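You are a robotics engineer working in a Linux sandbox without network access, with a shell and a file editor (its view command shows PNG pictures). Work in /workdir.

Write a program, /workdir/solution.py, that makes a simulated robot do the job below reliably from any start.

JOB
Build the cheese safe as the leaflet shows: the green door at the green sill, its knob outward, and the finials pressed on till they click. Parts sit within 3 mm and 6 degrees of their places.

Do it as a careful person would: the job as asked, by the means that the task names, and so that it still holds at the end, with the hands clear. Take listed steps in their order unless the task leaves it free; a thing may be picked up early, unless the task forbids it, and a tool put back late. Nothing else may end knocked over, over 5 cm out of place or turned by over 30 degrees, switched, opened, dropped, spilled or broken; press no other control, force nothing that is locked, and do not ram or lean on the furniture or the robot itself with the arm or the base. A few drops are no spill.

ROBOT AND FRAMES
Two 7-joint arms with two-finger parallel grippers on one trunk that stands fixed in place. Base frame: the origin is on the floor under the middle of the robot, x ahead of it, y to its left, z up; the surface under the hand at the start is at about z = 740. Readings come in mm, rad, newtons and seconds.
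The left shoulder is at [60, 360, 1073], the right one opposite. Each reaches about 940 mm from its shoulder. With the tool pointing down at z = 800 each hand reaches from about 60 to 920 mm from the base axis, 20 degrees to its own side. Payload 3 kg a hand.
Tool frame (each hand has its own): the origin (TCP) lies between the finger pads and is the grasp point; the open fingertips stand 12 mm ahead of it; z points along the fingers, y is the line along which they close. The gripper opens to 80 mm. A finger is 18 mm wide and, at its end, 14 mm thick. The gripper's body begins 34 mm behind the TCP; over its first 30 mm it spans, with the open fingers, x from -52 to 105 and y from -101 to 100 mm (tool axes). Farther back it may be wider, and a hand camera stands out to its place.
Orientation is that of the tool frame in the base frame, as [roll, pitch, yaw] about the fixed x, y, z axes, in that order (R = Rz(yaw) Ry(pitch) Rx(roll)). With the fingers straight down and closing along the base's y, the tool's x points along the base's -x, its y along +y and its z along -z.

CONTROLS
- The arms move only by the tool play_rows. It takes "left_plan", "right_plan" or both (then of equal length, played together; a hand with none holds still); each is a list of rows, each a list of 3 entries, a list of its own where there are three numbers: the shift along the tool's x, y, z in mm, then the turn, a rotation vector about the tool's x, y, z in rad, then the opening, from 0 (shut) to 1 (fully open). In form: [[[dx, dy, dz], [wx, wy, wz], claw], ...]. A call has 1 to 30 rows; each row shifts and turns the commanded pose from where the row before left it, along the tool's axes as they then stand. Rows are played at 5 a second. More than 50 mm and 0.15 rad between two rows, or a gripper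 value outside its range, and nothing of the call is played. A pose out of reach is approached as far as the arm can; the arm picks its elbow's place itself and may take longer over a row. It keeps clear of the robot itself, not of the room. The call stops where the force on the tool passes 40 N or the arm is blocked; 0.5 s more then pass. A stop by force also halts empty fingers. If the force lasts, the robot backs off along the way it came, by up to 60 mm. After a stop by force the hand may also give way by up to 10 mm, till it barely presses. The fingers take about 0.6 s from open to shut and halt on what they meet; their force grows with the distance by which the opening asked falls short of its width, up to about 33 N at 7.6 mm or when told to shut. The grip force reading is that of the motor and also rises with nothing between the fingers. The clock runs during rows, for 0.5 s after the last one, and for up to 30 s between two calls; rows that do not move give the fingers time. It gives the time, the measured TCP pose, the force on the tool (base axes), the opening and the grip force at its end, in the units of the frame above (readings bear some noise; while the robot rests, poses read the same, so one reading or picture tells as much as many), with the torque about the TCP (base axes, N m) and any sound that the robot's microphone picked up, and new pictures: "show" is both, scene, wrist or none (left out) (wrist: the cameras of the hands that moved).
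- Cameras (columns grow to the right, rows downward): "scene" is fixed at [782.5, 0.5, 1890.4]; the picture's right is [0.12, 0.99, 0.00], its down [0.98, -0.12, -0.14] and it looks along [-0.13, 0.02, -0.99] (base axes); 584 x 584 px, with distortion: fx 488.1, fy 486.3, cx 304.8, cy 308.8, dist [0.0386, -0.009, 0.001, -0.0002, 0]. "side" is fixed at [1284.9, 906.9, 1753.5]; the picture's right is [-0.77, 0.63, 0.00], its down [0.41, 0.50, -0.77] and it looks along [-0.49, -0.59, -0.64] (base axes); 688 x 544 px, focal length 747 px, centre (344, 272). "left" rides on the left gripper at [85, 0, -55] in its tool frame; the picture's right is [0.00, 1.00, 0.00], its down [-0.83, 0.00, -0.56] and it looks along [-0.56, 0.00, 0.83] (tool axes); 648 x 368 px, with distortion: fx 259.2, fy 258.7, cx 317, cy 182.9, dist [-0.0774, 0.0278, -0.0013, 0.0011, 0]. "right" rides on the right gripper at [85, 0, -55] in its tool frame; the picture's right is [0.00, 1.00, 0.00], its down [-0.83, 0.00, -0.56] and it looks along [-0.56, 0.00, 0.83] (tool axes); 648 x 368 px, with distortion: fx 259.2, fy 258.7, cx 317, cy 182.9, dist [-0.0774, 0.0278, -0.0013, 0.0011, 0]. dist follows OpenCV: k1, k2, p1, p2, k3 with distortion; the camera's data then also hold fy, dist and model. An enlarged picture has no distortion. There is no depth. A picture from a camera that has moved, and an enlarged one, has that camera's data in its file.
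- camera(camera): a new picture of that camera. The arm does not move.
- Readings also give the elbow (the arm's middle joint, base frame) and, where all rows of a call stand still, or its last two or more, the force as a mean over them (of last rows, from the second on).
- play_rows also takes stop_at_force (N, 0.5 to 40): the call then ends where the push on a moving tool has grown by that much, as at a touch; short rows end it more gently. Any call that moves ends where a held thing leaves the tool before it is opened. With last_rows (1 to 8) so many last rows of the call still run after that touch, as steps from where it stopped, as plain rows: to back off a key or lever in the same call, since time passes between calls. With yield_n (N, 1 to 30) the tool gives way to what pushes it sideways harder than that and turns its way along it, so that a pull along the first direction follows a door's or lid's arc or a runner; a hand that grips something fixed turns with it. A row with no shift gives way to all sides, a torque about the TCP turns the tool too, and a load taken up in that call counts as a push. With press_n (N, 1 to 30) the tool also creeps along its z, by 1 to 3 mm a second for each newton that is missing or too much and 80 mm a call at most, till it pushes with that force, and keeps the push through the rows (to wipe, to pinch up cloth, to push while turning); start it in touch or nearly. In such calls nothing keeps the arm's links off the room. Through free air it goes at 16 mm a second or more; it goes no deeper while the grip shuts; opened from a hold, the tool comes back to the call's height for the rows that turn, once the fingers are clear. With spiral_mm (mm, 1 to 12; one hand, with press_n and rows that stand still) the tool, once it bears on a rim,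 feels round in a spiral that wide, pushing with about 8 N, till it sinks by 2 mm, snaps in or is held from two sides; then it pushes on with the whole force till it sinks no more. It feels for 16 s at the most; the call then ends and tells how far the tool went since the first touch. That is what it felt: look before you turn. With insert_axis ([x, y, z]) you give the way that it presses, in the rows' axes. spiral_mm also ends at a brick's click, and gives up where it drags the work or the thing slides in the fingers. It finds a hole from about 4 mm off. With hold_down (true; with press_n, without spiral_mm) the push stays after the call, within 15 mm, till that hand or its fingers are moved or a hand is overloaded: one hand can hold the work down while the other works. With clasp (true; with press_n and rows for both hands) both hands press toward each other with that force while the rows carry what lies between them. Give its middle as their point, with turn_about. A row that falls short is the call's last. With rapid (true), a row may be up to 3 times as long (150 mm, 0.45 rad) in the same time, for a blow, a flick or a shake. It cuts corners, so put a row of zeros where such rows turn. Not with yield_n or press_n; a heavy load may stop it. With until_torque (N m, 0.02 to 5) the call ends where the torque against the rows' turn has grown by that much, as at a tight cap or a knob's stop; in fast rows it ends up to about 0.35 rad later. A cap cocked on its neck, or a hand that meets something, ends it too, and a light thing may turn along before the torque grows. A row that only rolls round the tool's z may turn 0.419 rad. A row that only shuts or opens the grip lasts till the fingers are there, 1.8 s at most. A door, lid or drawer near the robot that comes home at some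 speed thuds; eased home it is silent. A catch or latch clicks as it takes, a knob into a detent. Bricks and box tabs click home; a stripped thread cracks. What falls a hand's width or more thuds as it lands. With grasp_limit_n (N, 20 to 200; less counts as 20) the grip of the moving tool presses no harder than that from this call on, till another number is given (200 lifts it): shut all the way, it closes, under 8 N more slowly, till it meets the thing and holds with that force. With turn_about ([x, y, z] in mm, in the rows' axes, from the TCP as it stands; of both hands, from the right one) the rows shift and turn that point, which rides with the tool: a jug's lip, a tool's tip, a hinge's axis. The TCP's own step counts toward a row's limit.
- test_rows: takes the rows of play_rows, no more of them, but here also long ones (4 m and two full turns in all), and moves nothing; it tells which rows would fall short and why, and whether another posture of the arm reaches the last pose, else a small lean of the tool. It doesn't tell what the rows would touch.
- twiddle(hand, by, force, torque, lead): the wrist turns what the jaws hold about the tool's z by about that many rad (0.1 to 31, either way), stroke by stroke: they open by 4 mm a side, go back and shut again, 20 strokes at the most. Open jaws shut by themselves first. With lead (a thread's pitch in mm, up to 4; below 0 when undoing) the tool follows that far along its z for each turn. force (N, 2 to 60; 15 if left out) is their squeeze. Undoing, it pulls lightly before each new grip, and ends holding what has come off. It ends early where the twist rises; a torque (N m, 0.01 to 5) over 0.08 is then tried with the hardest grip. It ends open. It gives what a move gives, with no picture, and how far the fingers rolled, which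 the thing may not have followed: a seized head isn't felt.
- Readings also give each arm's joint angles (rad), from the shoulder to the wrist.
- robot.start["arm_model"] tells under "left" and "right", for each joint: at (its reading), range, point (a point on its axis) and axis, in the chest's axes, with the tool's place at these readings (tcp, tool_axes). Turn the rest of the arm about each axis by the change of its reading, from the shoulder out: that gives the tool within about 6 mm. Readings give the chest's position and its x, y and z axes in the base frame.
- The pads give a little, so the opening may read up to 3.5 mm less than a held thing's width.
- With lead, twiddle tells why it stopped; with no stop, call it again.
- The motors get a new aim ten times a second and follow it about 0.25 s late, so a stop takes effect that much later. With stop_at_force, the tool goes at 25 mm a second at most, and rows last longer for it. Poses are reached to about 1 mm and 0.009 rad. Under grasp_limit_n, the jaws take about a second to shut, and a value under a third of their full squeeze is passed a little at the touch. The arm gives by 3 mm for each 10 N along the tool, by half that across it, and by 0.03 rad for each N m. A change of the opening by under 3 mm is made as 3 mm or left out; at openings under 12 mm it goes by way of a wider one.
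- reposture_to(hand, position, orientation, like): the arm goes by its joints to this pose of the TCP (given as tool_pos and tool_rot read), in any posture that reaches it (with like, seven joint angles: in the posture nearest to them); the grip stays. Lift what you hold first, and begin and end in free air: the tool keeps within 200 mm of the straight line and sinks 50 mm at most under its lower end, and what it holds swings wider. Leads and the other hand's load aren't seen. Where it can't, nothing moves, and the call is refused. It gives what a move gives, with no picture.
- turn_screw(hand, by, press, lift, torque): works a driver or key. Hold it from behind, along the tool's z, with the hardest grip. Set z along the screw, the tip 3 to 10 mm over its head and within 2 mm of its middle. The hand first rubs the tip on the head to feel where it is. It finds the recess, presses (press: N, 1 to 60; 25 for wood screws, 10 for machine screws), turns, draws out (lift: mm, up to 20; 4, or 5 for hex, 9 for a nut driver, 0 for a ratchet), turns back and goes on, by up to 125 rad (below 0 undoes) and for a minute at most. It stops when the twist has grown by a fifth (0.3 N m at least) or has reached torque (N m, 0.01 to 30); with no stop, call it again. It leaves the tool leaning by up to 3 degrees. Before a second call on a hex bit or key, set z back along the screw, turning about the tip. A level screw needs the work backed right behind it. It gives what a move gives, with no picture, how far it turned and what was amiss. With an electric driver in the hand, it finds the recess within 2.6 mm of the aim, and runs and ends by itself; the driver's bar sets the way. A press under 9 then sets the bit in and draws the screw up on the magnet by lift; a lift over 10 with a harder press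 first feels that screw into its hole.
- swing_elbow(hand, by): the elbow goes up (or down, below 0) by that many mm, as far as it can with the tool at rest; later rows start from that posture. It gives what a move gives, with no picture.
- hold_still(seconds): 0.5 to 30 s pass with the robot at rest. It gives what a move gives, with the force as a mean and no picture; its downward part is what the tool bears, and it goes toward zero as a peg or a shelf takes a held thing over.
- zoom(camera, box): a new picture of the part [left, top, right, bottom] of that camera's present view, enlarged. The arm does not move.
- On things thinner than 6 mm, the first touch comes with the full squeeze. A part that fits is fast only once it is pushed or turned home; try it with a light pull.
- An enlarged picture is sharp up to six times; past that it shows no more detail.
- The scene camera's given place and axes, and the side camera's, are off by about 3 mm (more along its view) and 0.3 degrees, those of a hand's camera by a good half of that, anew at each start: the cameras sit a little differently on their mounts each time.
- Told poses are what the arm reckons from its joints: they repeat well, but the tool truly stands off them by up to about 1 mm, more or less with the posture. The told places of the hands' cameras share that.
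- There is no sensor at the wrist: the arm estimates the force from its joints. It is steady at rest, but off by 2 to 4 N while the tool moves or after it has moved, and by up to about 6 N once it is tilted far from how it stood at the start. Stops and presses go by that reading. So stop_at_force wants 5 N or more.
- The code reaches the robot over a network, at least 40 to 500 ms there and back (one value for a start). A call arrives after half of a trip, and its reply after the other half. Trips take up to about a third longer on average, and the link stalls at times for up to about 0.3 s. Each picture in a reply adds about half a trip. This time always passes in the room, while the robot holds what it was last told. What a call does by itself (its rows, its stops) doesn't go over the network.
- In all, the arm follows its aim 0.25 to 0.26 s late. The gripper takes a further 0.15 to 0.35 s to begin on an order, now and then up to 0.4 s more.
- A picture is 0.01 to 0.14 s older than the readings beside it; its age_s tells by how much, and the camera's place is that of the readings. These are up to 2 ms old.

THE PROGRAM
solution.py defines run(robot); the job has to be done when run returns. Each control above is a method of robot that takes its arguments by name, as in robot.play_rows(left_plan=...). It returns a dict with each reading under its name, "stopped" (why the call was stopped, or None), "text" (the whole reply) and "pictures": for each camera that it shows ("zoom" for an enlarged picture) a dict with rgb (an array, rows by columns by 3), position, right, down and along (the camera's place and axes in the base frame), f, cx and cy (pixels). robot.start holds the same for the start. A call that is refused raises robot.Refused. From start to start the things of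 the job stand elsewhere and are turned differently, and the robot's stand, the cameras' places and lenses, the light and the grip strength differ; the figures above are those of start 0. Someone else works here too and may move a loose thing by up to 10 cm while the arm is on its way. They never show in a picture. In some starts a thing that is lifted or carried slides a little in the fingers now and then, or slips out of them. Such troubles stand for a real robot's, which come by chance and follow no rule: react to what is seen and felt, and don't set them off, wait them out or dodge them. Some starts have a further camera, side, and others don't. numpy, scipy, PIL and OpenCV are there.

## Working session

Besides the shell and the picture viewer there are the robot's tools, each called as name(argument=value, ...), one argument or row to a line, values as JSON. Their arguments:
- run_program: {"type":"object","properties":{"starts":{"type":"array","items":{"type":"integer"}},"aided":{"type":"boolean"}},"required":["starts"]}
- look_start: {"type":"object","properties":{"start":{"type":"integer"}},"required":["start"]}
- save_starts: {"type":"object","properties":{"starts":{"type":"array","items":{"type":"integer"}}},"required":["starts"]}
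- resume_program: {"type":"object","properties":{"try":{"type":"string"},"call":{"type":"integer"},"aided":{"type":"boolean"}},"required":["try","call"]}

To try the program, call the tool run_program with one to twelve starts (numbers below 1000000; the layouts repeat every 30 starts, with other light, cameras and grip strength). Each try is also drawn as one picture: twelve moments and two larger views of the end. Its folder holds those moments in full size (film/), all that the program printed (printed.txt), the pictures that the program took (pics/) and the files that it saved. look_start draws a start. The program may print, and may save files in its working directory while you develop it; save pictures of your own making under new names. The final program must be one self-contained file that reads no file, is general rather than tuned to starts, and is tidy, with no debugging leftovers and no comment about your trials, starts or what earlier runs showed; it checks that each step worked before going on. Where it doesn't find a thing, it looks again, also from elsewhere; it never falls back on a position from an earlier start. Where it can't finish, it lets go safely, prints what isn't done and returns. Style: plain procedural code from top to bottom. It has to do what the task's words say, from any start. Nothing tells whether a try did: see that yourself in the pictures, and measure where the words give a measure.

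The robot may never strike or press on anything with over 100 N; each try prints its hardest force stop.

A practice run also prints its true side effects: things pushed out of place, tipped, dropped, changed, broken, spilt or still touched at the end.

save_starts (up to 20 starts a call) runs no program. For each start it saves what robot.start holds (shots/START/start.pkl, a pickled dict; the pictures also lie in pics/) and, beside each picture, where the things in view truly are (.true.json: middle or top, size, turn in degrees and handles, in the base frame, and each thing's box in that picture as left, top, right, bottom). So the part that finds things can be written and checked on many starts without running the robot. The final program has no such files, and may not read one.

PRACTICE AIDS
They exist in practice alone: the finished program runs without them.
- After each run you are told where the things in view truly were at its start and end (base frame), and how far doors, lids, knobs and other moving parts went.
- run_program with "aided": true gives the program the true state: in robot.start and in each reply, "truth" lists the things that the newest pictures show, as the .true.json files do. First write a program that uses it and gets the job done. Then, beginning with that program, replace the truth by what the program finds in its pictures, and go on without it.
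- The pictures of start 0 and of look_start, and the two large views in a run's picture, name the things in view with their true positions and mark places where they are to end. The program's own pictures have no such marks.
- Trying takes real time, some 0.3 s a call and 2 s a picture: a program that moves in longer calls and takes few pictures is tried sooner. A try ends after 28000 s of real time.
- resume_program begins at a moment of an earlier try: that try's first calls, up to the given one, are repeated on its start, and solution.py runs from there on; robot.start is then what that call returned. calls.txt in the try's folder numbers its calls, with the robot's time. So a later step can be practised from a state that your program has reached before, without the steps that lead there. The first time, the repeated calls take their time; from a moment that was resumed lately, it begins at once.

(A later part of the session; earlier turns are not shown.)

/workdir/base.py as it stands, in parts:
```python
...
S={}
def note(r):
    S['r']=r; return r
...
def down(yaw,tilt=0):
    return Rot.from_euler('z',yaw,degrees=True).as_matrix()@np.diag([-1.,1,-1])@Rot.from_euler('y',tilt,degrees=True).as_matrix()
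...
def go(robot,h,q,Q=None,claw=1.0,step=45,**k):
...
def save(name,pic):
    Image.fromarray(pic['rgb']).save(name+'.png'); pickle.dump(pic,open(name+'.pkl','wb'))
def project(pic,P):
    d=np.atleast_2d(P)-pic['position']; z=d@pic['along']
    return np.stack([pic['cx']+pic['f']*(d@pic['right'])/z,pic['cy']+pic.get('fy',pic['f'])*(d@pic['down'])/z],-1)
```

run_program(
  starts=[0],
  aided=true,
)

```text
start 0: the program ran to its end; ended at 33 s after 21 calls; force stops 0; side effects: none; picture: runs/004_start0/film.png
truly, at the start (base frame, mm): cheese safe floor middle [612.0, 49.0, 752.0], turned 96.0 degrees; grooved post middle [725.0, -145.0, 844.0], turned 90.0 degrees; grooved post middle [655.0, -145.0, 844.0], turned 180.0 degrees; grooved post middle [585.0, -145.0, 844.0], turned 90.0 degrees; grooved post middle [515.0, -145.0, 844.0], turned 0.0 degrees; gauze door middle [731.0, -285.0, 821.0], turned 90.0 degrees; gauze panel middle [655.0, -285.0, 821.0], turned 90.0 degrees; gauze panel middle [585.0, -285.0, 821.0], turned 90.0 degrees; gauze panel middle [515.0, -285.0, 821.0], turned 90.0 degrees; cheese safe roof middle [593.0, 314.0, 789.0], turned 87.0 degrees; wooden finial middle [737.0, 217.0, 768.0], turned 87.0 degrees; wooden finial middle [740.0, 277.0, 768.0], turned 87.0 degrees; wooden finial middle [743.0, 337.0, 768.0], turned 87.0 degrees; wooden finial middle [745.0, 397.0, 768.0], turned 87.0 degrees; panel board middle [620.0, -245.0, 754.0], turned 90.0 degrees; leaflet middle [350.0, 365.0, 873.0], turned 90.0 degrees
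truly, at the end (base frame, mm): cheese safe floor middle [612.0, 49.0, 752.0], turned 96.0 degrees; grooved post middle [725.0, -145.0, 844.0], turned 90.0 degrees; grooved post middle [655.0, -145.0, 844.0], turned 180.0 degrees; grooved post middle [585.0, -145.0, 844.0], turned 90.0 degrees; grooved post middle [515.0, -145.0, 844.0], turned 0.0 degrees; gauze door middle [731.0, -285.0, 821.0], turned 90.0 degrees; gauze panel middle [655.0, -285.0, 821.0], turned 90.0 degrees; gauze panel middle [585.0, -285.0, 821.0], turned 90.0 degrees; gauze panel middle [515.0, -285.0, 821.0], turned 90.0 degrees; cheese safe roof middle [593.0, 314.0, 789.0], turned 87.0 degrees; wooden finial middle [737.0, 217.0, 768.0], turned 87.0 degrees; wooden finial middle [740.0, 277.0, 768.0], turned 87.0 degrees; wooden finial middle [743.0, 337.0, 768.0], turned 87.0 degrees; wooden finial middle [745.0, 397.0, 768.0], turned 87.0 degrees; roof board middle [623.0, 312.0, 751.0], turned 87.0 degrees; leaflet middle [350.0, 365.0, 873.0], turned 90.0 degrees
.9841, -0.1152, -0.1355]), 'along': array([-0.1346,  0.0158, -0.9908]), 'f': 2184.8, 'cx': 241.8, 'cy': 335.9, 'age_s': 0.065, 'rgb': (584, 584, 3)} ['stopped', 'text', '4.48 times; it has an f, cx and cy of its own', 'truth', 'pictures']
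right go err [ 0.3 -2.3  1.2] [0.0006 0.     0.0006] [1.1, 0.1, -1.2] 80.1
['stopped', 'text', 'taken', 'truth', 'pictures']
r1z {'position': array([ 639.7, -147.4, 1055.2]), 'right': array([ 3.e-04,  1.e+00, -9.e-04]), 'down': array([8.274e-01, 3.000e-04, 5.615e-01]), 'along': array([ 0.5615, -0.0009, -0.8274]), 'f': 796.0, 'cx': 311.6, 'cy': 213.6, 'age_s': 0.035, 'rgb': (372, 648, 3)} ['stopped', 'text', '3.07 times; it has an f, cx and cy of its own', 'truth', 'pictures']
r1z2 {'position': array([ 639.7, -147.4, 1055.2]), 'right': array([ 3.e-04,  1.e+00, -1.e-03]), 'down': array([8.274e-01, 4.000e-04, 5.615e-01]), 'along': array([ 0.5615, -0.0009, -0.8274]), 'f': 763.5, 'cx': 309.2, 'cy': 558.2, 'age_s': 0.042, 'rgb': (372, 648, 3)} ['stopped', 'text', '2.95 times; it has an f, cx and cy of its own', 'truth', 'pictures']
right go err [ 0.1  1.3 -1.5] [ 0.003   0.0016 -0.0038] [0.9, 0.7, -0.8] 80.1
r2z {'position': array([ 559.6,   26. , 1053.3]), 'right': array([ 1.    , -0.0024, -0.0016]), 'down': array([-0.0012, -0.8283,  0.5603]), 'along': array([-0.0027, -0.5603, -0.8283]), 'f': 386.6, 'cx': 284.8, 'cy': 142.5, 'age_s': 0.039, 'rgb': (372, 648, 3)} ['stopped', 'text', '1.49 times; it has an f, cx and cy of its own', 'truth', 'pictures']
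right go err [ 1.2 -1.   1.1] [-0.0066 -0.      0.0036] [0.3, 1.6, -0.7] 80.1
left go err [-0.7  3.1 -0.8] [0.0006 0.     0.0006] [0.3, -0.9, 0.1] 80.1
left go err [-0.3 -2.   0.7] [0.0006 0.     0.0006] [-0.5, -0.3, -0.7] 80.1
l1z {'position': array([565.5,  47.4, 936. ]), 'right': array([0., 1., 0.]), 'down': array([0.8276, 0.    , 0.5614]), 'along': array([ 0.5614,  0.    , -0.8276]), 'f': 939.6, 'cx': 623.9, 'cy': 121.6, 'age_s': 0.035, 'rgb': (372, 648, 3)} ['stopped', 'text', '3.63 times; it has an f, cx and cy of its own', 'truth', 'pictures']
left go err [0.2 0.3 0.1] [-0.0016  0.002  -0.0016] [-0.4, -0.3, -0.3] 80.1
l2z {'position': array([655.7, 300.5, 935.3]), 'right': array([-0.e+00,  1.e+00, -3.e-04]), 'down': array([8.276e-01, 3.000e-04, 5.613e-01]), 'along': array([ 5.613e-01, -2.000e-04, -8.276e-01]), 'f': 949.2, 'cx': 450.7, 'cy': 308.7, 'age_s': 0.031, 'rgb': (372, 648, 3)} ['stopped', 'text', '3.66 times; it has an f, cx and cy of its own', 'truth', 'pictures']
```

```bash
cd /workdir; ls runs/004_start0 runs/004_start0/pics; head -c 2500 runs/004_start0/printed.txt | tail -c 1400; cat > sheet.py <<'E'
import sys
from PIL import Image
def sheet(files,out,cols=2,scale=1.0):
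    ims=[Image.open(f).convert('RGB') for f in files]
    ims=[i.resize((int(i.width*scale),int(i.height*scale)),Image.LANCZOS) for i in ims]
    w=max(i.width for i in ims);h=max(i.height for i in ims)
    W=Image.new('RGB',(cols*w,(len(ims)+cols-1)//cols*h))
    for k,i in enumerate(ims): W.paste(i,(k%cols*w,k//cols*h))
    W.save(out)
if __name__=='__main__':
    sheet(sys.argv[4:],sys.argv[1],int(sys.argv[2]),float(sys.argv[3]))
E
cd runs/004_start0; python3 ../../sheet.py ../../pics/a.png 2 1.4 leaf.png posts.png posts_top.png floor_top.png;  python3 ../../sheet.py ../../pics/b.png 3 1 r1.png r1z.png r1z2.png r2.png r2z.png l1.png l1z.png l2.png l2z.png
```

```text
runs/004_start0:
calls.txt
film
film.png
floor_top.pkl
floor_top.png
l1.pkl
l1.png
l1z.pkl
l1z.png
l2.pkl
l2.png
l2z.pkl
l2z.png
leaf.pkl
leaf.png
pics
posts.pkl
posts.png
posts_top.pkl
posts_top.png
printed.txt
r1.pkl
r1.png
r1z.pkl
r1z.png
r1z2.pkl
r1z2.png
r2.pkl
r2.png
r2z.pkl
r2z.png
solution.py

runs/004_start0/pics:
000_left.json
000_left.png
000_right.json
000_right.png
000_scene.json
000_scene.png
000_side.json
000_side.png
004_zoom.json
004_zoom.png
005_zoom.json
005_zoom.png
006_zoom.json
006_zoom.png
007_zoom.json
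007_zoom.png
010_right.json
010_right.png
011_zoom.json
011_zoom.png
012_zoom.json
012_zoom.png
015_right.json
015_right.png
016_zoom.json
016_zoom.png
021_left.json
021_left.png
022_zoom.json
022_zoom.png
025_left.json
025_left.png
026_zoom.json
026_zoom.png
0]]
right go err [0.5 0.3 0.7] [0. 0. 0.] [-0.3, 0.5, 0.0] 80.1
leaf {'position': array([1284.9,  906.9, 1753.5]), 'right': array([-0.7731,  0.6343,  0.    ]), 'down': array([ 0.4072,  0.4963, -0.7668]), 'along': array([-0.4864, -0.5928, -0.6419]), 'f': 1451.9, 'cx': 19.7, 'cy': 244.8, 'age_s': 0.068, 'rgb': (544, 688, 3)} ['stopped', 'text', '1.94 times; it has an f, cx and cy of its own', 'truth', 'pictures']
posts {'position': array([1284.9,  906.9, 1753.5]), 'right': array([-0.7731,  0.6343,  0.    ]), 'down': array([ 0.4072,  0.4963, -0.7668]), 'along': array([-0.4864, -0.5928, -0.6419]), 'f': 2903.8, 'cx': 635.4, 'cy': 454.6, 'age_s': 0.065, 'rgb': (544, 688, 3)} ['stopped', 'text', '3.89 times; it has an f, cx and cy of its own', 'truth', 'pictures']
posts_top {'position': array([7.8250e+02, 5.0000e-01, 1.8904e+03]), 'right': array([0.1163, 0.9932, 0.    ]), 'down': array([ 0.9841, -0.1152, -0.1355]), 'along': array([-0.1346,  0.0158, -0.9908]), 'f': 2186.1, 'cx': 648.2, 'cy': 313.5, 'age_s': 0.124, 'rgb': (584, 584, 3)} ['stopped', 'text', '4.48 times; it has an f, cx and cy of its own', 'truth', 'pictures']
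floor_top {'position': array([7.8250e+02, 5.0000e-01, 1.8904e+03]), 'right': array([0.1163, 0.9932, 0.    ]), 'down': array([ 0.9841, -0.1152, -0.1355]), 'along': array([-0.1346,  0.0158, -0.9908]), 'f': 2184.8, 'cx': 241.8, 'cy': 335.9, 'age_s': 0.065, 'rgb': (584,
```

View /workdir/pics/a.png

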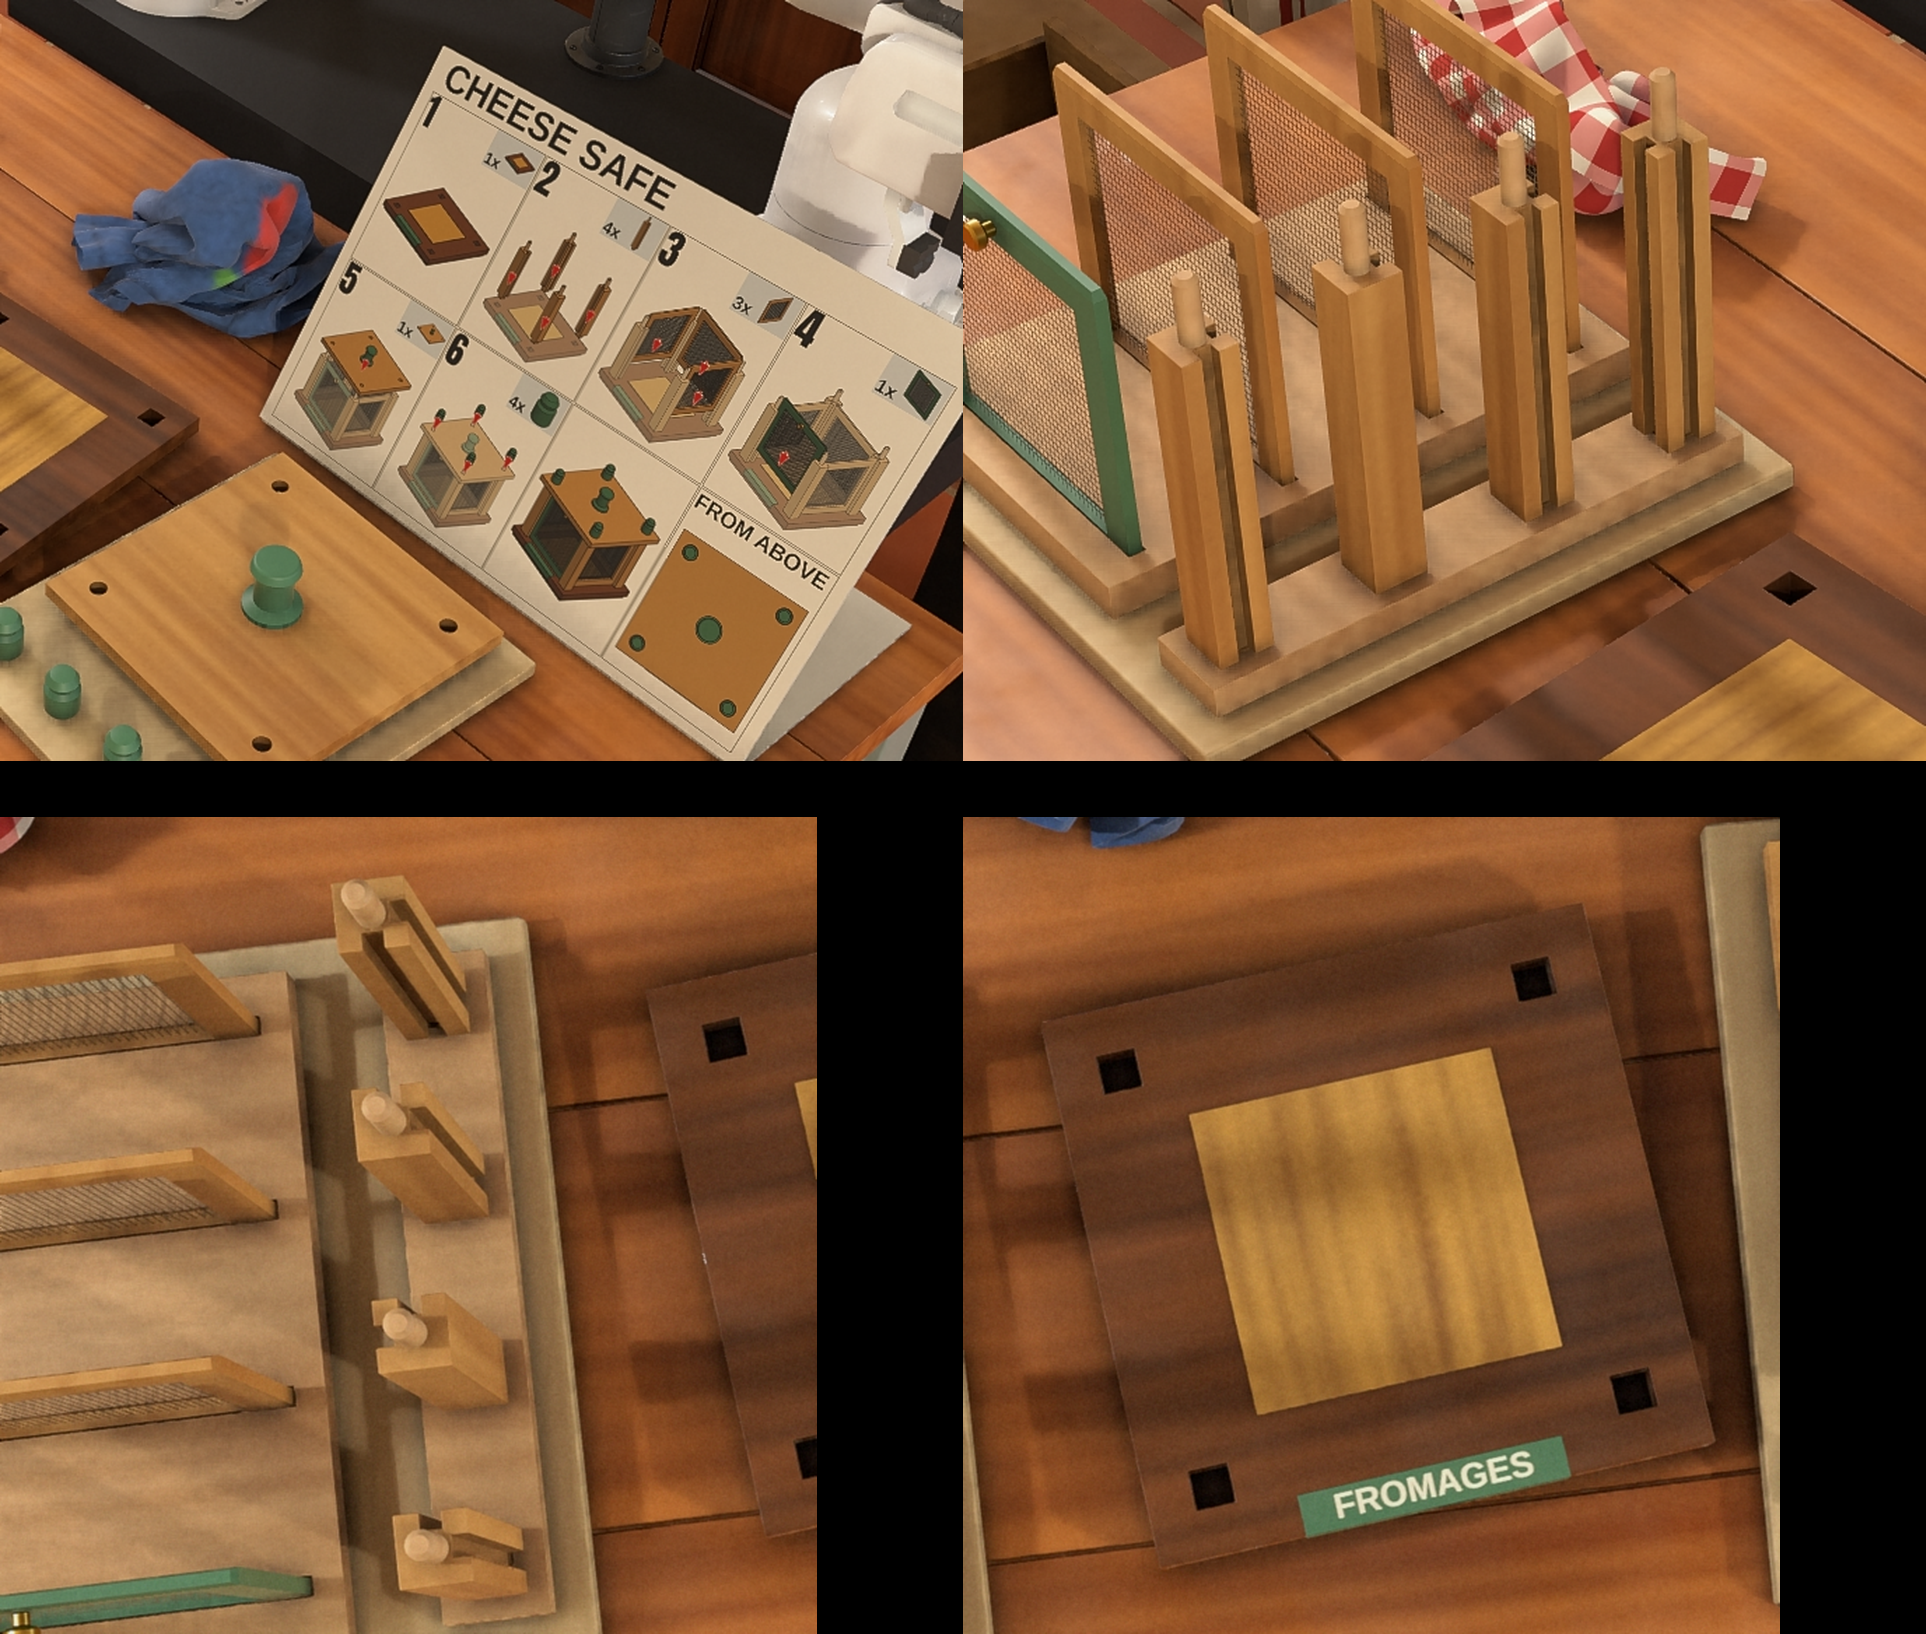

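View /workdir/pics/b.png

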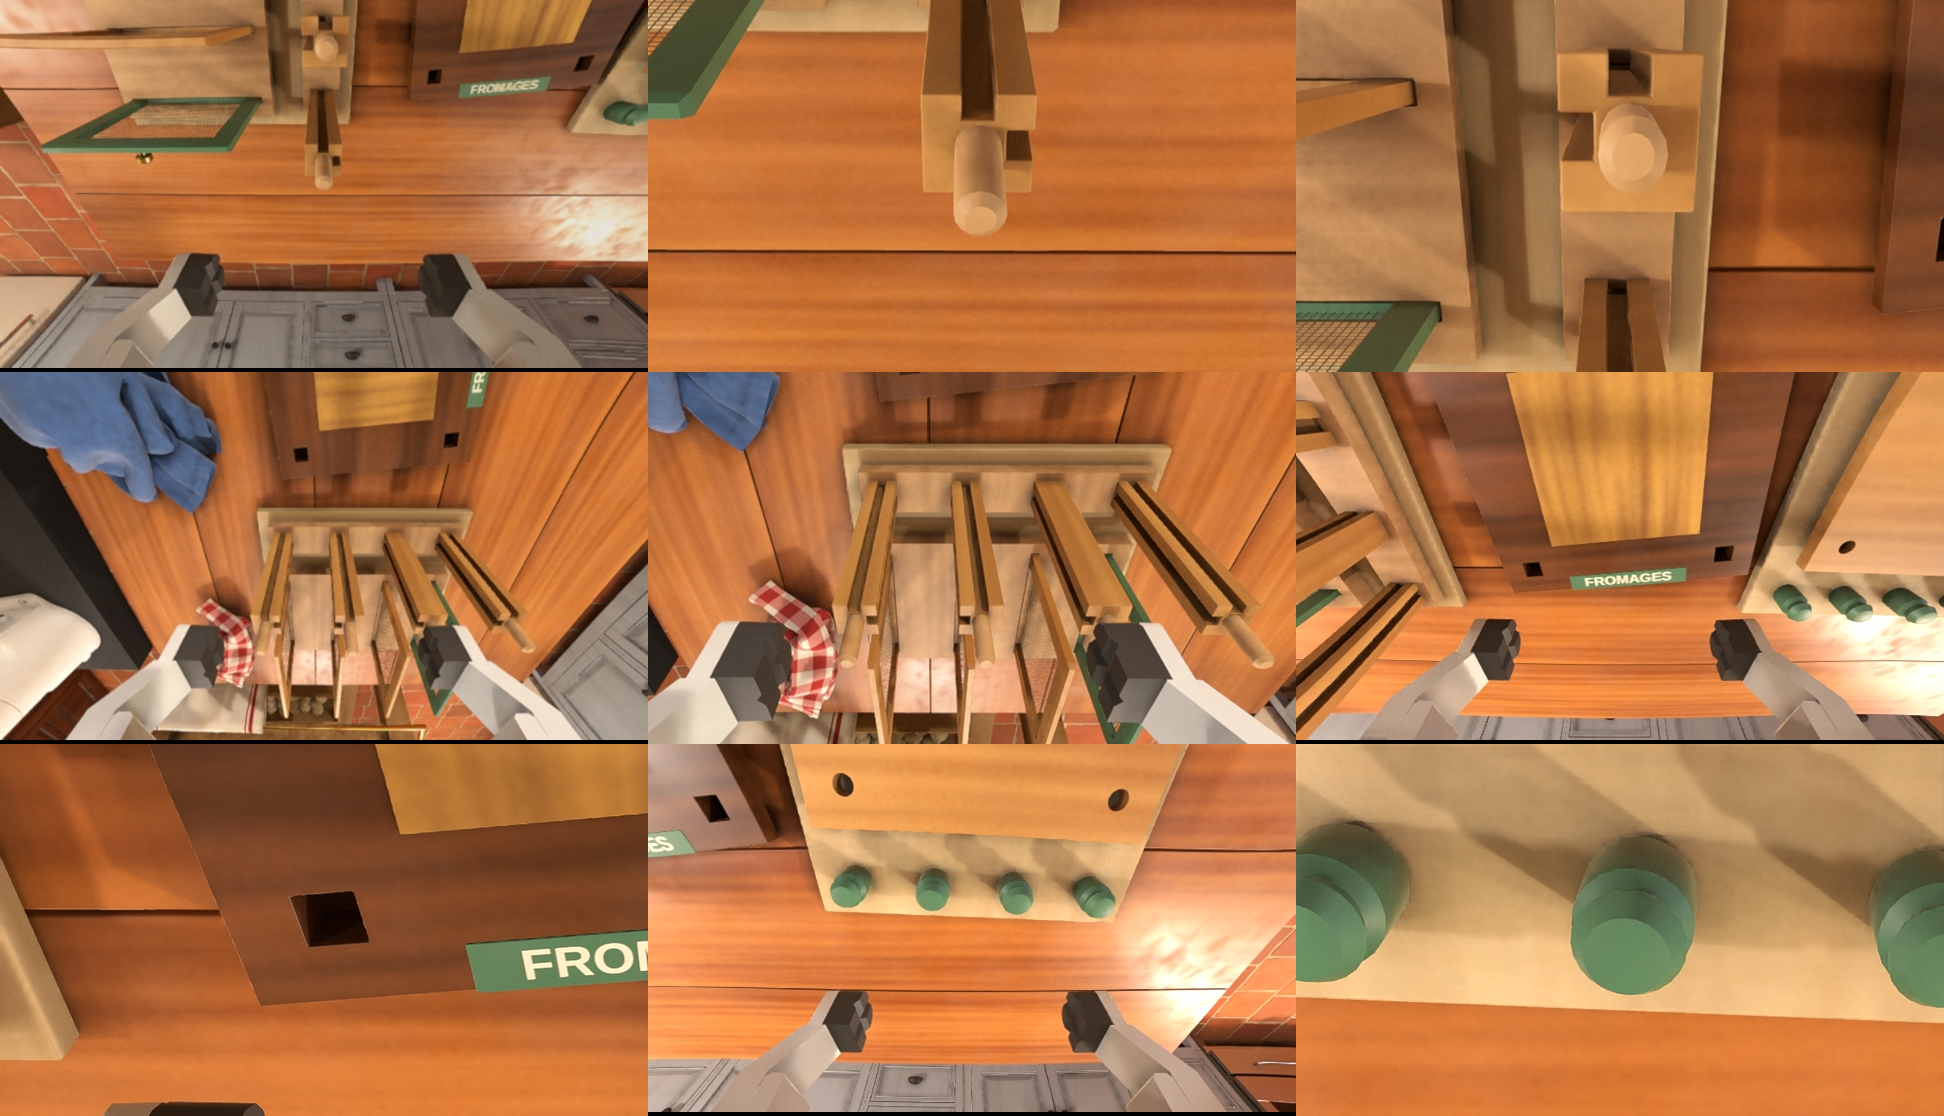

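```bash
cd /workdir; cat > viz.py <<'E'
import numpy as np, cv2, pickle
from PIL import Image
def proj(pic,P):
    d=np.asarray(P,float)-pic['position']; z=d@pic['along']
    x=(d@pic['right'])/z; y=(d@pic['down'])/z
    if 'dist' in pic:
        k1,k2,p1,p2,k3=pic['dist']; r2=x*x+y*y; k=1+r2*(k1+r2*(k2+r2*k3))
        x,y=x*k+2*p1*x*y+p2*(r2+2*x*x), y*k+p1*(r2+2*y*y)+2*p2*x*y
    return np.stack([pic['cx']+pic['f']*x,pic['cy']+pic.get('fy',pic['f'])*y],-1)
def rect(pic,c,ex,ey,hx,hy,ppm,grid=None):
    a=np.arange(-hx*ppm,hx*ppm+1)/ppm;b=np.arange(-hy*ppm,hy*ppm+1)/ppm
    P=np.array(c,float)+a[None,:,None]*np.array(ex,float)+b[:,None,None]*np.array(ey,float)
    uv=proj(pic,P).astype(np.float32)-0.5
    im=cv2.remap(pic['rgb'],uv[...,0],uv[...,1],cv2.INTER_CUBIC)
    if grid:
        o=im.copy()
        for g in np.arange(-1000,1000,grid):
            if abs(g)<=hx: cv2.line(o,(int((g+hx)*ppm),0),(int((g+hx)*ppm),im.shape[0]),(0,255,255),1); cv2.putText(im,str(g),(int((g+hx)*ppm)+2,12),0,.4,(255,255,255))
            if abs(g)<=hy: cv2.line(o,(0,int((g+hy)*ppm)),(im.shape[1],int((g+hy)*ppm)),(0,255,255),1); cv2.putText(im,str(g),(2,int((g+hy)*ppm)-2),0,.4,(255,255,255))
        im=cv2.addWeighted(im,.7,o,.3,0)
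    return im
def L(f): return pickle.load(open(f,'rb'))
def ax(yaw):
    a=np.radians(yaw); return np.array([np.cos(a),np.sin(a),0]),np.array([np.sin(a),-np.cos(a),0])
def tile(ims,out,cols):
    w=max(i.shape[1] for i in ims);h=max(i.shape[0] for i in ims)
    W=Image.new('RGB',(cols*w,(len(ims)+cols-1)//cols*h))
    for k,i in enumerate(ims): W.paste(Image.fromarray(i),(k%cols*w,k//cols*h))
    W.save(out)
E
python3 - <<'E'
from viz import *
d='runs/004_start0/'
ims=[rect(L(d+'floor_top.pkl'),[612,49,764],*ax(96),120,120,4,10),
rect(L(d+'l2.pkl'),[593,314,772],*ax(87),120,120,4,10),
rect(L(d+'r1z2.pkl'),[655,-145,910],*ax(90),20,20,24,2),
rect(L(d+'r1z.pkl'),[725,-145,910],*ax(90),20,20,24,2)]
tile(ims,'pics/a.png',2)
E
```

```text
(no output)
```

View /workdir/pics/a.png

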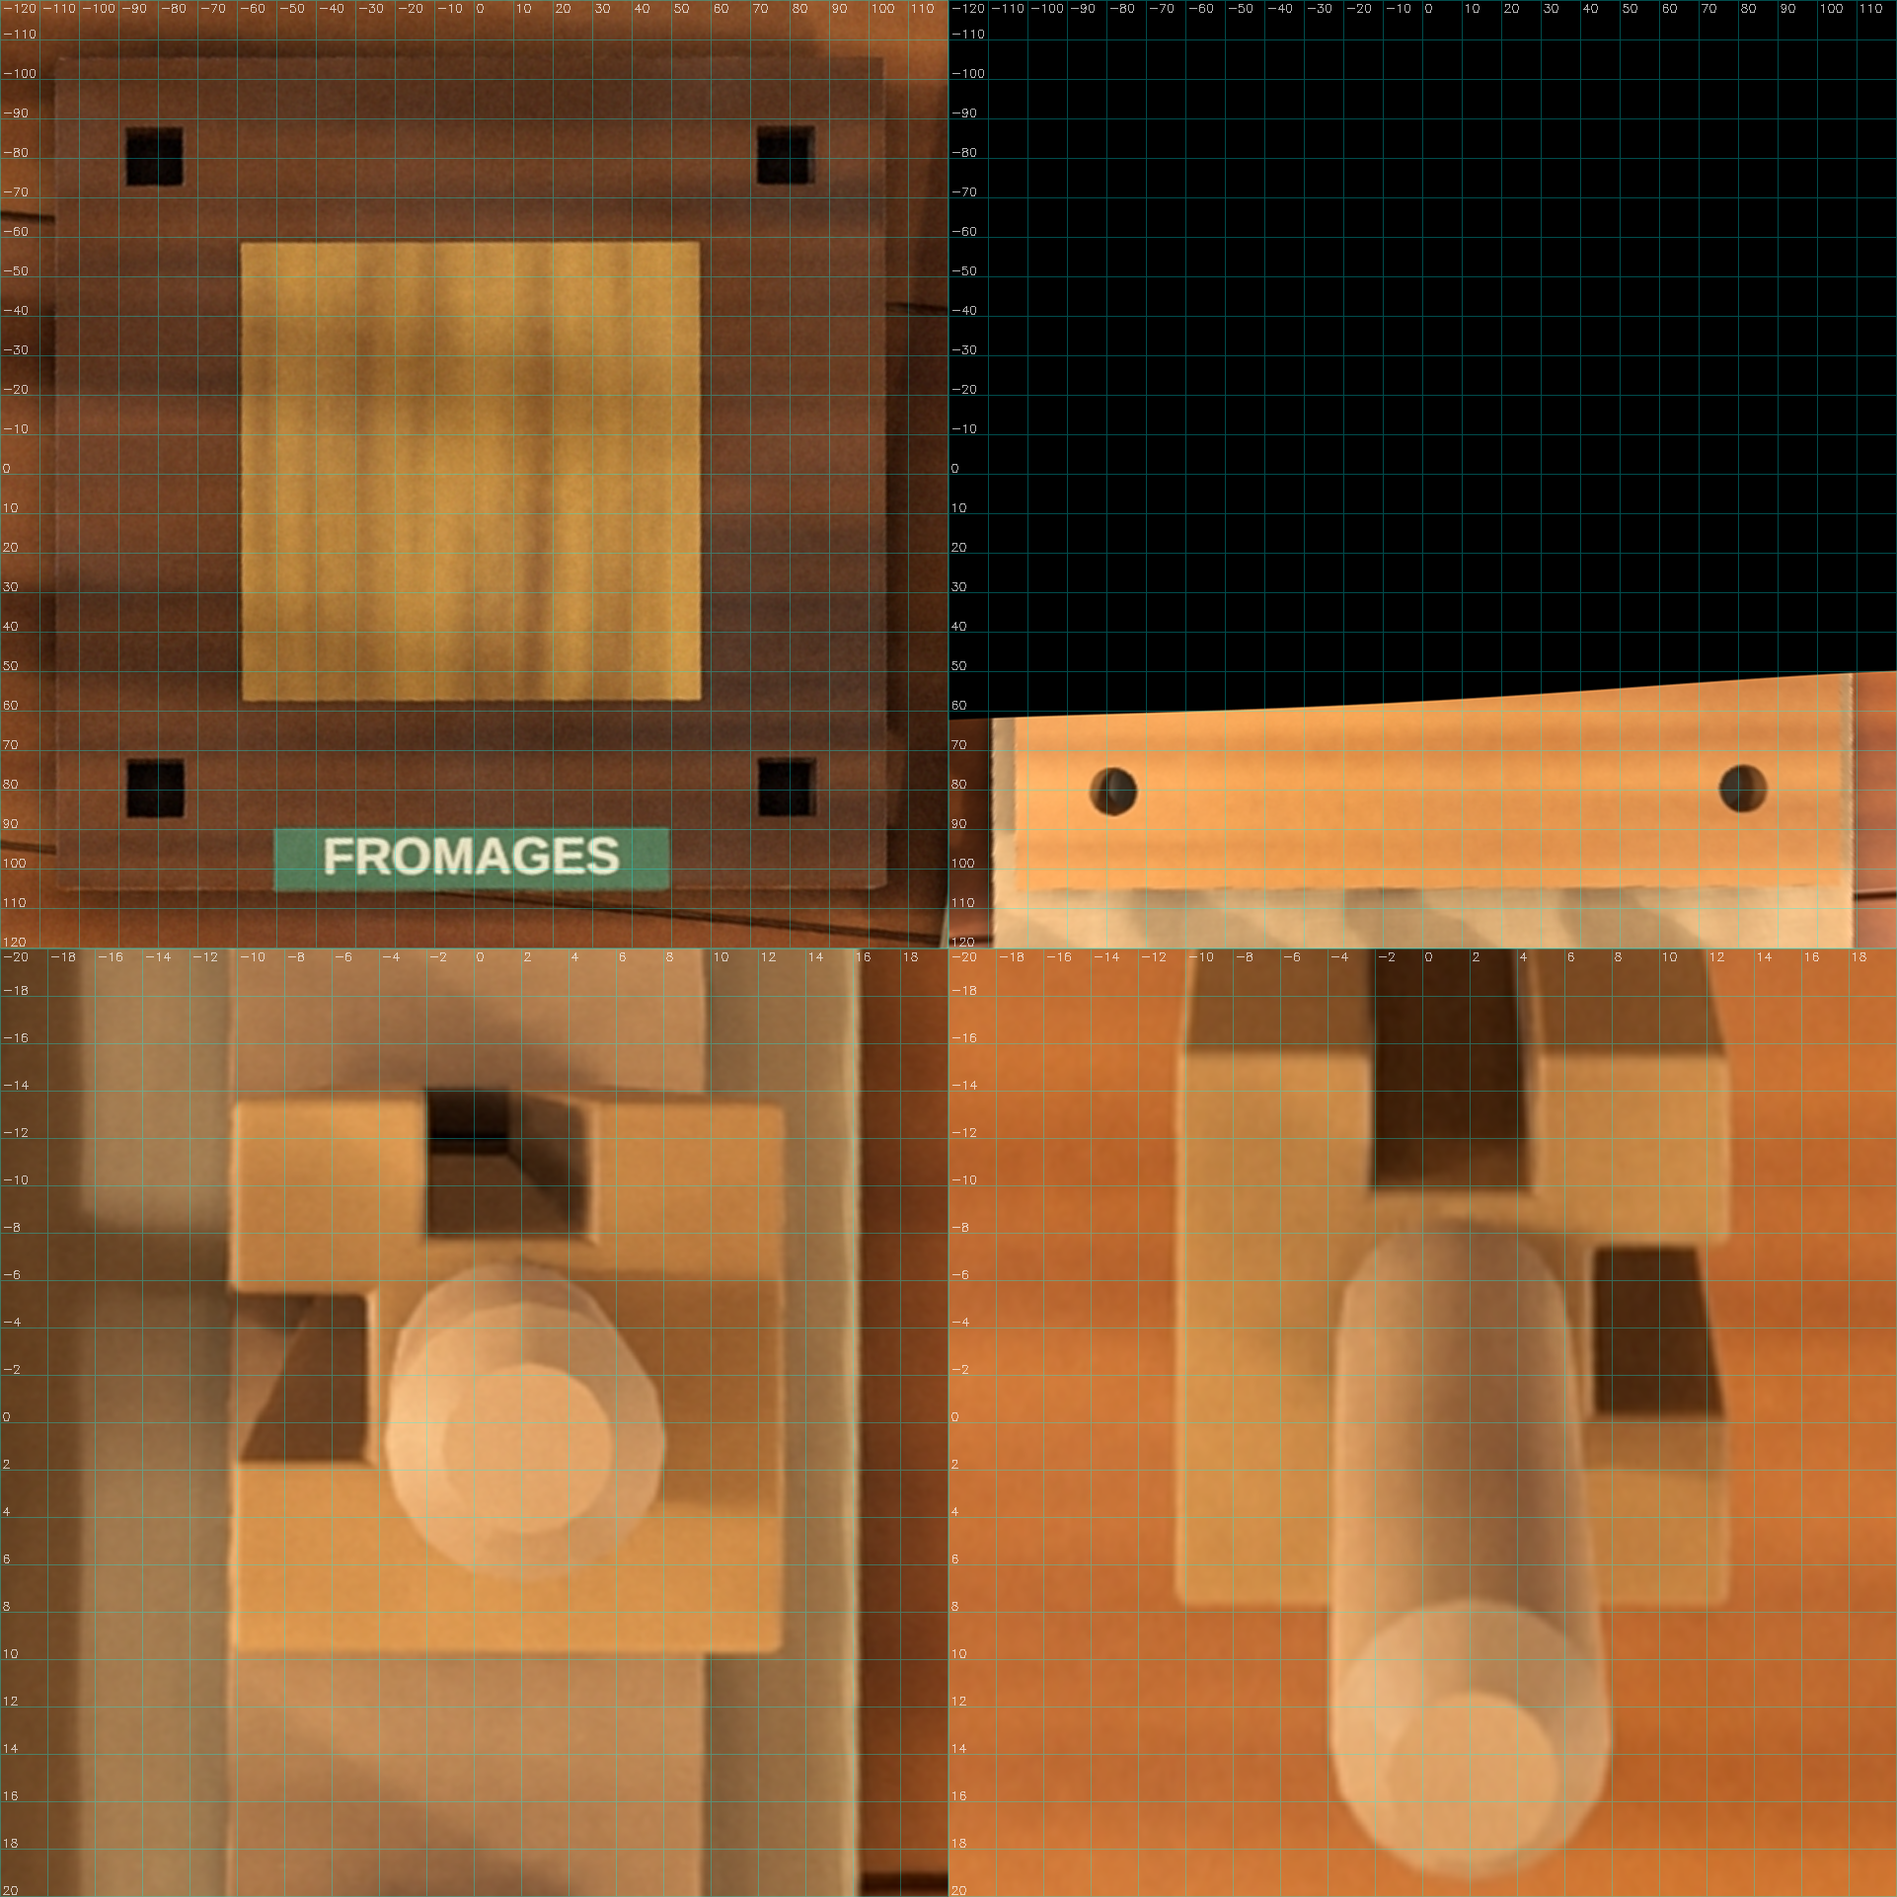

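```bash
cd /workdir; cat base.py > solution.py; cat >> solution.py <<'E'
def zoom(robot,cam,pic,P,half,name):
    u,v=project(pic,np.array(P,float))[0]
    H,W=pic['rgb'].shape[:2]; hw=half*W/H; u=np.clip(u,hw,W-hw); v=np.clip(v,half,H-half)
    r=robot.zoom(camera=cam,box=[int(u-hw),int(v-half),int(u+hw),int(v+half)])
    z=r['pictures']['zoom']; save(name,z); print(name,z['f'])
def still(robot,h,n,claw):
    r=note(robot.play_rows(**{h+'_plan':[[[0,0,0],[0,0,0],claw]]*n})); print('  still',r['time'],r[h+'_tool_pos'],r[h+'_tool_rot'],r[h+'_force'],r[h+'_width'],r[h+'_grasp_force']); return r
def exact(robot,h,q,Q,claw):
    go(robot,h,q,Q,claw); still(robot,h,2,claw); go(robot,h,q,Q,claw); still(robot,h,2,claw)
def cam(robot,h,name):
    pic=robot.camera(camera=h)['pictures'][h]; save(name,pic); return pic
def run(robot):
    note(robot.start)
    sp=robot.start['pictures']['side']; sc=robot.start['pictures']['scene']
    go(robot,'left',[450,620,1150]); still(robot,'left',1,1); still(robot,'left',1,1); still(robot,'left',3,1)
    exact(robot,'right',[655,-145,1000],down(0),0.6)
    zoom(robot,'side',sp,[655,-145,1080],70,'hand_a')
    exact(robot,'right',[655,-145,897],down(0),0.6)
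    still(robot,'right',3,0); still(robot,'right',3,0)
    cam(robot,'right','grip')
    go(robot,'right',[655,-145,930],down(0),0,step=5)
    exact(robot,'right',[655,-145,1100],down(0),0)
    exact(robot,'right',[655,0,1100],down(0),0)
    pic=cam(robot,'right','held')
    zoom(robot,'right',pic,[655,0,970],31,'heldz')
    zoom(robot,'side',sp,[655,0,975],46,'tenon')
    print(robot.test_rows(right_plan=[[[-300,200,0],[0,0,0],0]]))
    print(robot.test_rows(right_plan=[[[0,0,0],[0,0,3.0],0]]))
    print(robot.test_rows(right_plan=[[[0,0,0],[0,0,-3.0],0]]))
    exact(robot,'left',[655,200,1040],down(-90,-45),1)
    pic=cam(robot,'left','l_look')
    zoom(robot,'left',pic,[655,0,965],31,'l_tenon')
    exact(robot,'left',[655,330,1180],down(-90,-55),1)
    pic=cam(robot,'left','l_look2')
    exact(robot,'right',[655,0,1100],down(90),0)
    pic=cam(robot,'left','l_look3')
    print(S['r']['text'])
E
```

```text
(no output)
```

run_program(
  starts=[0],
  aided=true,
)

```text
start 0: the program ran to its end; ended at 54 s after 47 calls; force stops 0; side effects: cs post1 is still touched; picture: runs/005_start0/film.png
truly, at the start (base frame, mm): cheese safe floor middle [612.0, 49.0, 752.0], turned 96.0 degrees; grooved post middle [725.0, -145.0, 844.0], turned 90.0 degrees; grooved post middle [655.0, -145.0, 844.0], turned 180.0 degrees; grooved post middle [585.0, -145.0, 844.0], turned 90.0 degrees; grooved post middle [515.0, -145.0, 844.0], turned 0.0 degrees; gauze door middle [731.0, -285.0, 821.0], turned 90.0 degrees; gauze panel middle [655.0, -285.0, 821.0], turned 90.0 degrees; gauze panel middle [585.0, -285.0, 821.0], turned 90.0 degrees; gauze panel middle [515.0, -285.0, 821.0], turned 90.0 degrees; cheese safe roof middle [593.0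, 314.0, 789.0], turned 87.0 degrees; wooden finial middle [737.0, 217.0, 768.0], turned 87.0 degrees; wooden finial middle [740.0, 277.0, 768.0], turned 87.0 degrees; wooden finial middle [743.0, 337.0, 768.0], turned 87.0 degrees; wooden finial middle [745.0, 397.0, 768.0], turned 87.0 degrees; panel board middle [620.0, -245.0, 754.0], turned 90.0 degrees; leaflet middle [350.0, 365.0, 873.0], turned 90.0 degrees
truly, at the end (base frame, mm): cheese safe floor middle [612.0, 49.0, 752.0], turned 96.0 degrees; grooved post middle [725.0, -145.0, 844.0], turned 90.0 degrees; grooved post middle [655.0, 0.0, 1045.0], turned -90.0 degrees; grooved post middle [585.0, -145.0, 844.0], turned 90.0 degrees; grooved post middle [515.0, -145.0, 844.0], turned 0.0 degrees; gauze door middle [730.0, -285.0, 821.0], turned 90.0 degrees; gauze panel middle [655.0, -285.0, 821.0], turned 90.0 degrees; gauze panel middle [585.0, -285.0, 821.0], turned 90.0 degrees; gauze panel middle [515.0, -285.0, 821.0], turned 90.0 degrees; cheese safe roof middle [593.0, 314.0, 789.0], turned 87.0 degrees; wooden finial middle [737.0, 217.0, 768.0], turned 87.0 degrees; wooden finial middle [740.0, 277.0, 768.0], turned 87.0 degrees; wooden finial middle [743.0, 337.0, 768.0], turned 87.0 degrees; wooden finial middle [745.0, 397.0, 768.0], turned 87.0 degrees; panel board middle [620.0, -245.0, 754.0], turned 90.0 degrees; roof board middle [623.0, 312.0, 751.0], turned 87.0 degrees
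, 'size': [24.0, 24.0, 33.0], 'yaw': 87.0, 'tilt': 0, 'foot_top_z': [752.0, 785.0]}, {'name': 'wooden finial', 'centre': [743.0, 337.0, 768.0], 'size': [24.0, 24.0, 33.0], 'yaw': 87.0, 'tilt': 0, 'foot_top_z': [752.0, 785.0]}, {'name': 'wooden finial', 'centre': [745.0, 397.0, 768.0], 'size': [24.0, 24.0, 33.0], 'yaw': 87.0, 'tilt': 0, 'foot_top_z': [752.0, 785.0]}, {'name': 'leaflet', 'centre': [350.0, 365.0, 873.0], 'size': [420.0, 193.0, 265.0], 'yaw': 90.0, 'tilt': 0, 'foot_top_z': [740.0, 1005.0]}, {'name': 'panel board', 'centre': [620.0, -245.0, 754.0], 'size': [270.0, 280.0, 28.0], 'yaw': 90.0, 'tilt': 0, 'foot_top_z': [740.0, 768.0]}], 'pictures': {}}
left go err [ 0.2  0.1 -0.2] [ 0.0014 -0.0011 -0.0037] [-1.1, -1.4, -1.3] 80.1
  still 38.7 [655.0, 199.9, 1039.4] [3.142, 0.786, 1.573] [-1.2, -1.2, -1.7] 80.1 0.0
left go err [0.3 1.  0.6] [-0.0006  0.0003  0.0019] [-1.0, -1.5, -1.8] 80.1
  still 40.8 [655.3, 200.9, 1040.4] [3.142, 0.786, 1.573] [-1.0, -1.6, -1.8] 80.1 0.1
l_tenon 1533.4
left go err [ 0.7 -1.   0.3] [ 0.0019  0.0021 -0.0007] [-1.4, -1.9, -2.1] 80.1
  still 45.2 [655.7, 329.0, 1180.3] [-3.138, 0.958, 1.573] [-1.4, -1.9, -2.1] 80.1 0.0
left go err [ 0.7 -1.   0.3] [ 0.0019  0.0021 -0.0007] [-1.4, -1.9, -2.0] 80.1
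  still 47.2 [655.7, 329.0, 1180.3] [-3.138, 0.958, 1.573] [-1.4, -1.9, -2.1] 80.1 0.0
right go err [ 0.1 -0.6 -0.4] [ 0.002  -0.0016 -0.0032] [-0.1, 0.7, -1.6] 24.1
  still 51.9 [655.0, -0.5, 1099.6] [-3.14, 0.002, -1.567] [0.1, 2.1, -1.1] 24.1 32.3
right go err [-0.1  0.7  0.3] [ 0.002  -0.0016 -0.0052] [0.7, 0.0, -2.0] 24.1
  still 53.9 [655.0, 0.6, 1100.3] [-3.14, 0.002, -1.576] [0.7, 0.0, -2.2] 24.1 33.1
time: 53.9
left_tool_pos: [655.8, 328.7, 1180.3]
left_tool_rot: [-3.138, 0.958, 1.573]
left_force: [-1.5, -1.9, -2.1]
left_mean force: [-1.45, -1.88, -2.08]
left_torque: [-0.22, -0.13, 0.16]
left_width: 80.1
left_grasp_force: 0.0
left_joint angles: [0.134, 0.195, -0.401, 1.703, 0.983, 1.614, -1.988]
left_elbow: [199.0, 374.0, 1367.9]
right_tool_pos: [655.0, 0.6, 1100.3]
right_tool_rot: [-3.14, 0.002, -1.576]
right_force: [0.7, 0.0, -2.2]
right_mean force: [0.69, 0.01, -2.04]
right_torque: [-0.2, -0.13, -0.19]
right_width: 24.1
right_grasp_force: 33.1
right_joint angles: [0.284, 0.483, 0.346, 1.347, -0.162, 1.335, -0.934]
right_elbow: [258.8, -273.0, 1317.0]
right joints allow a turn about the tool's z of: [3.142, -2.793]
chest position: [0.0, -0.1, 1073.1]
chest axes: [[1.0, 0.0, 0.0], [0.0, 1.0, 0.0], [0.0, 0.0, 1.0]]
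```

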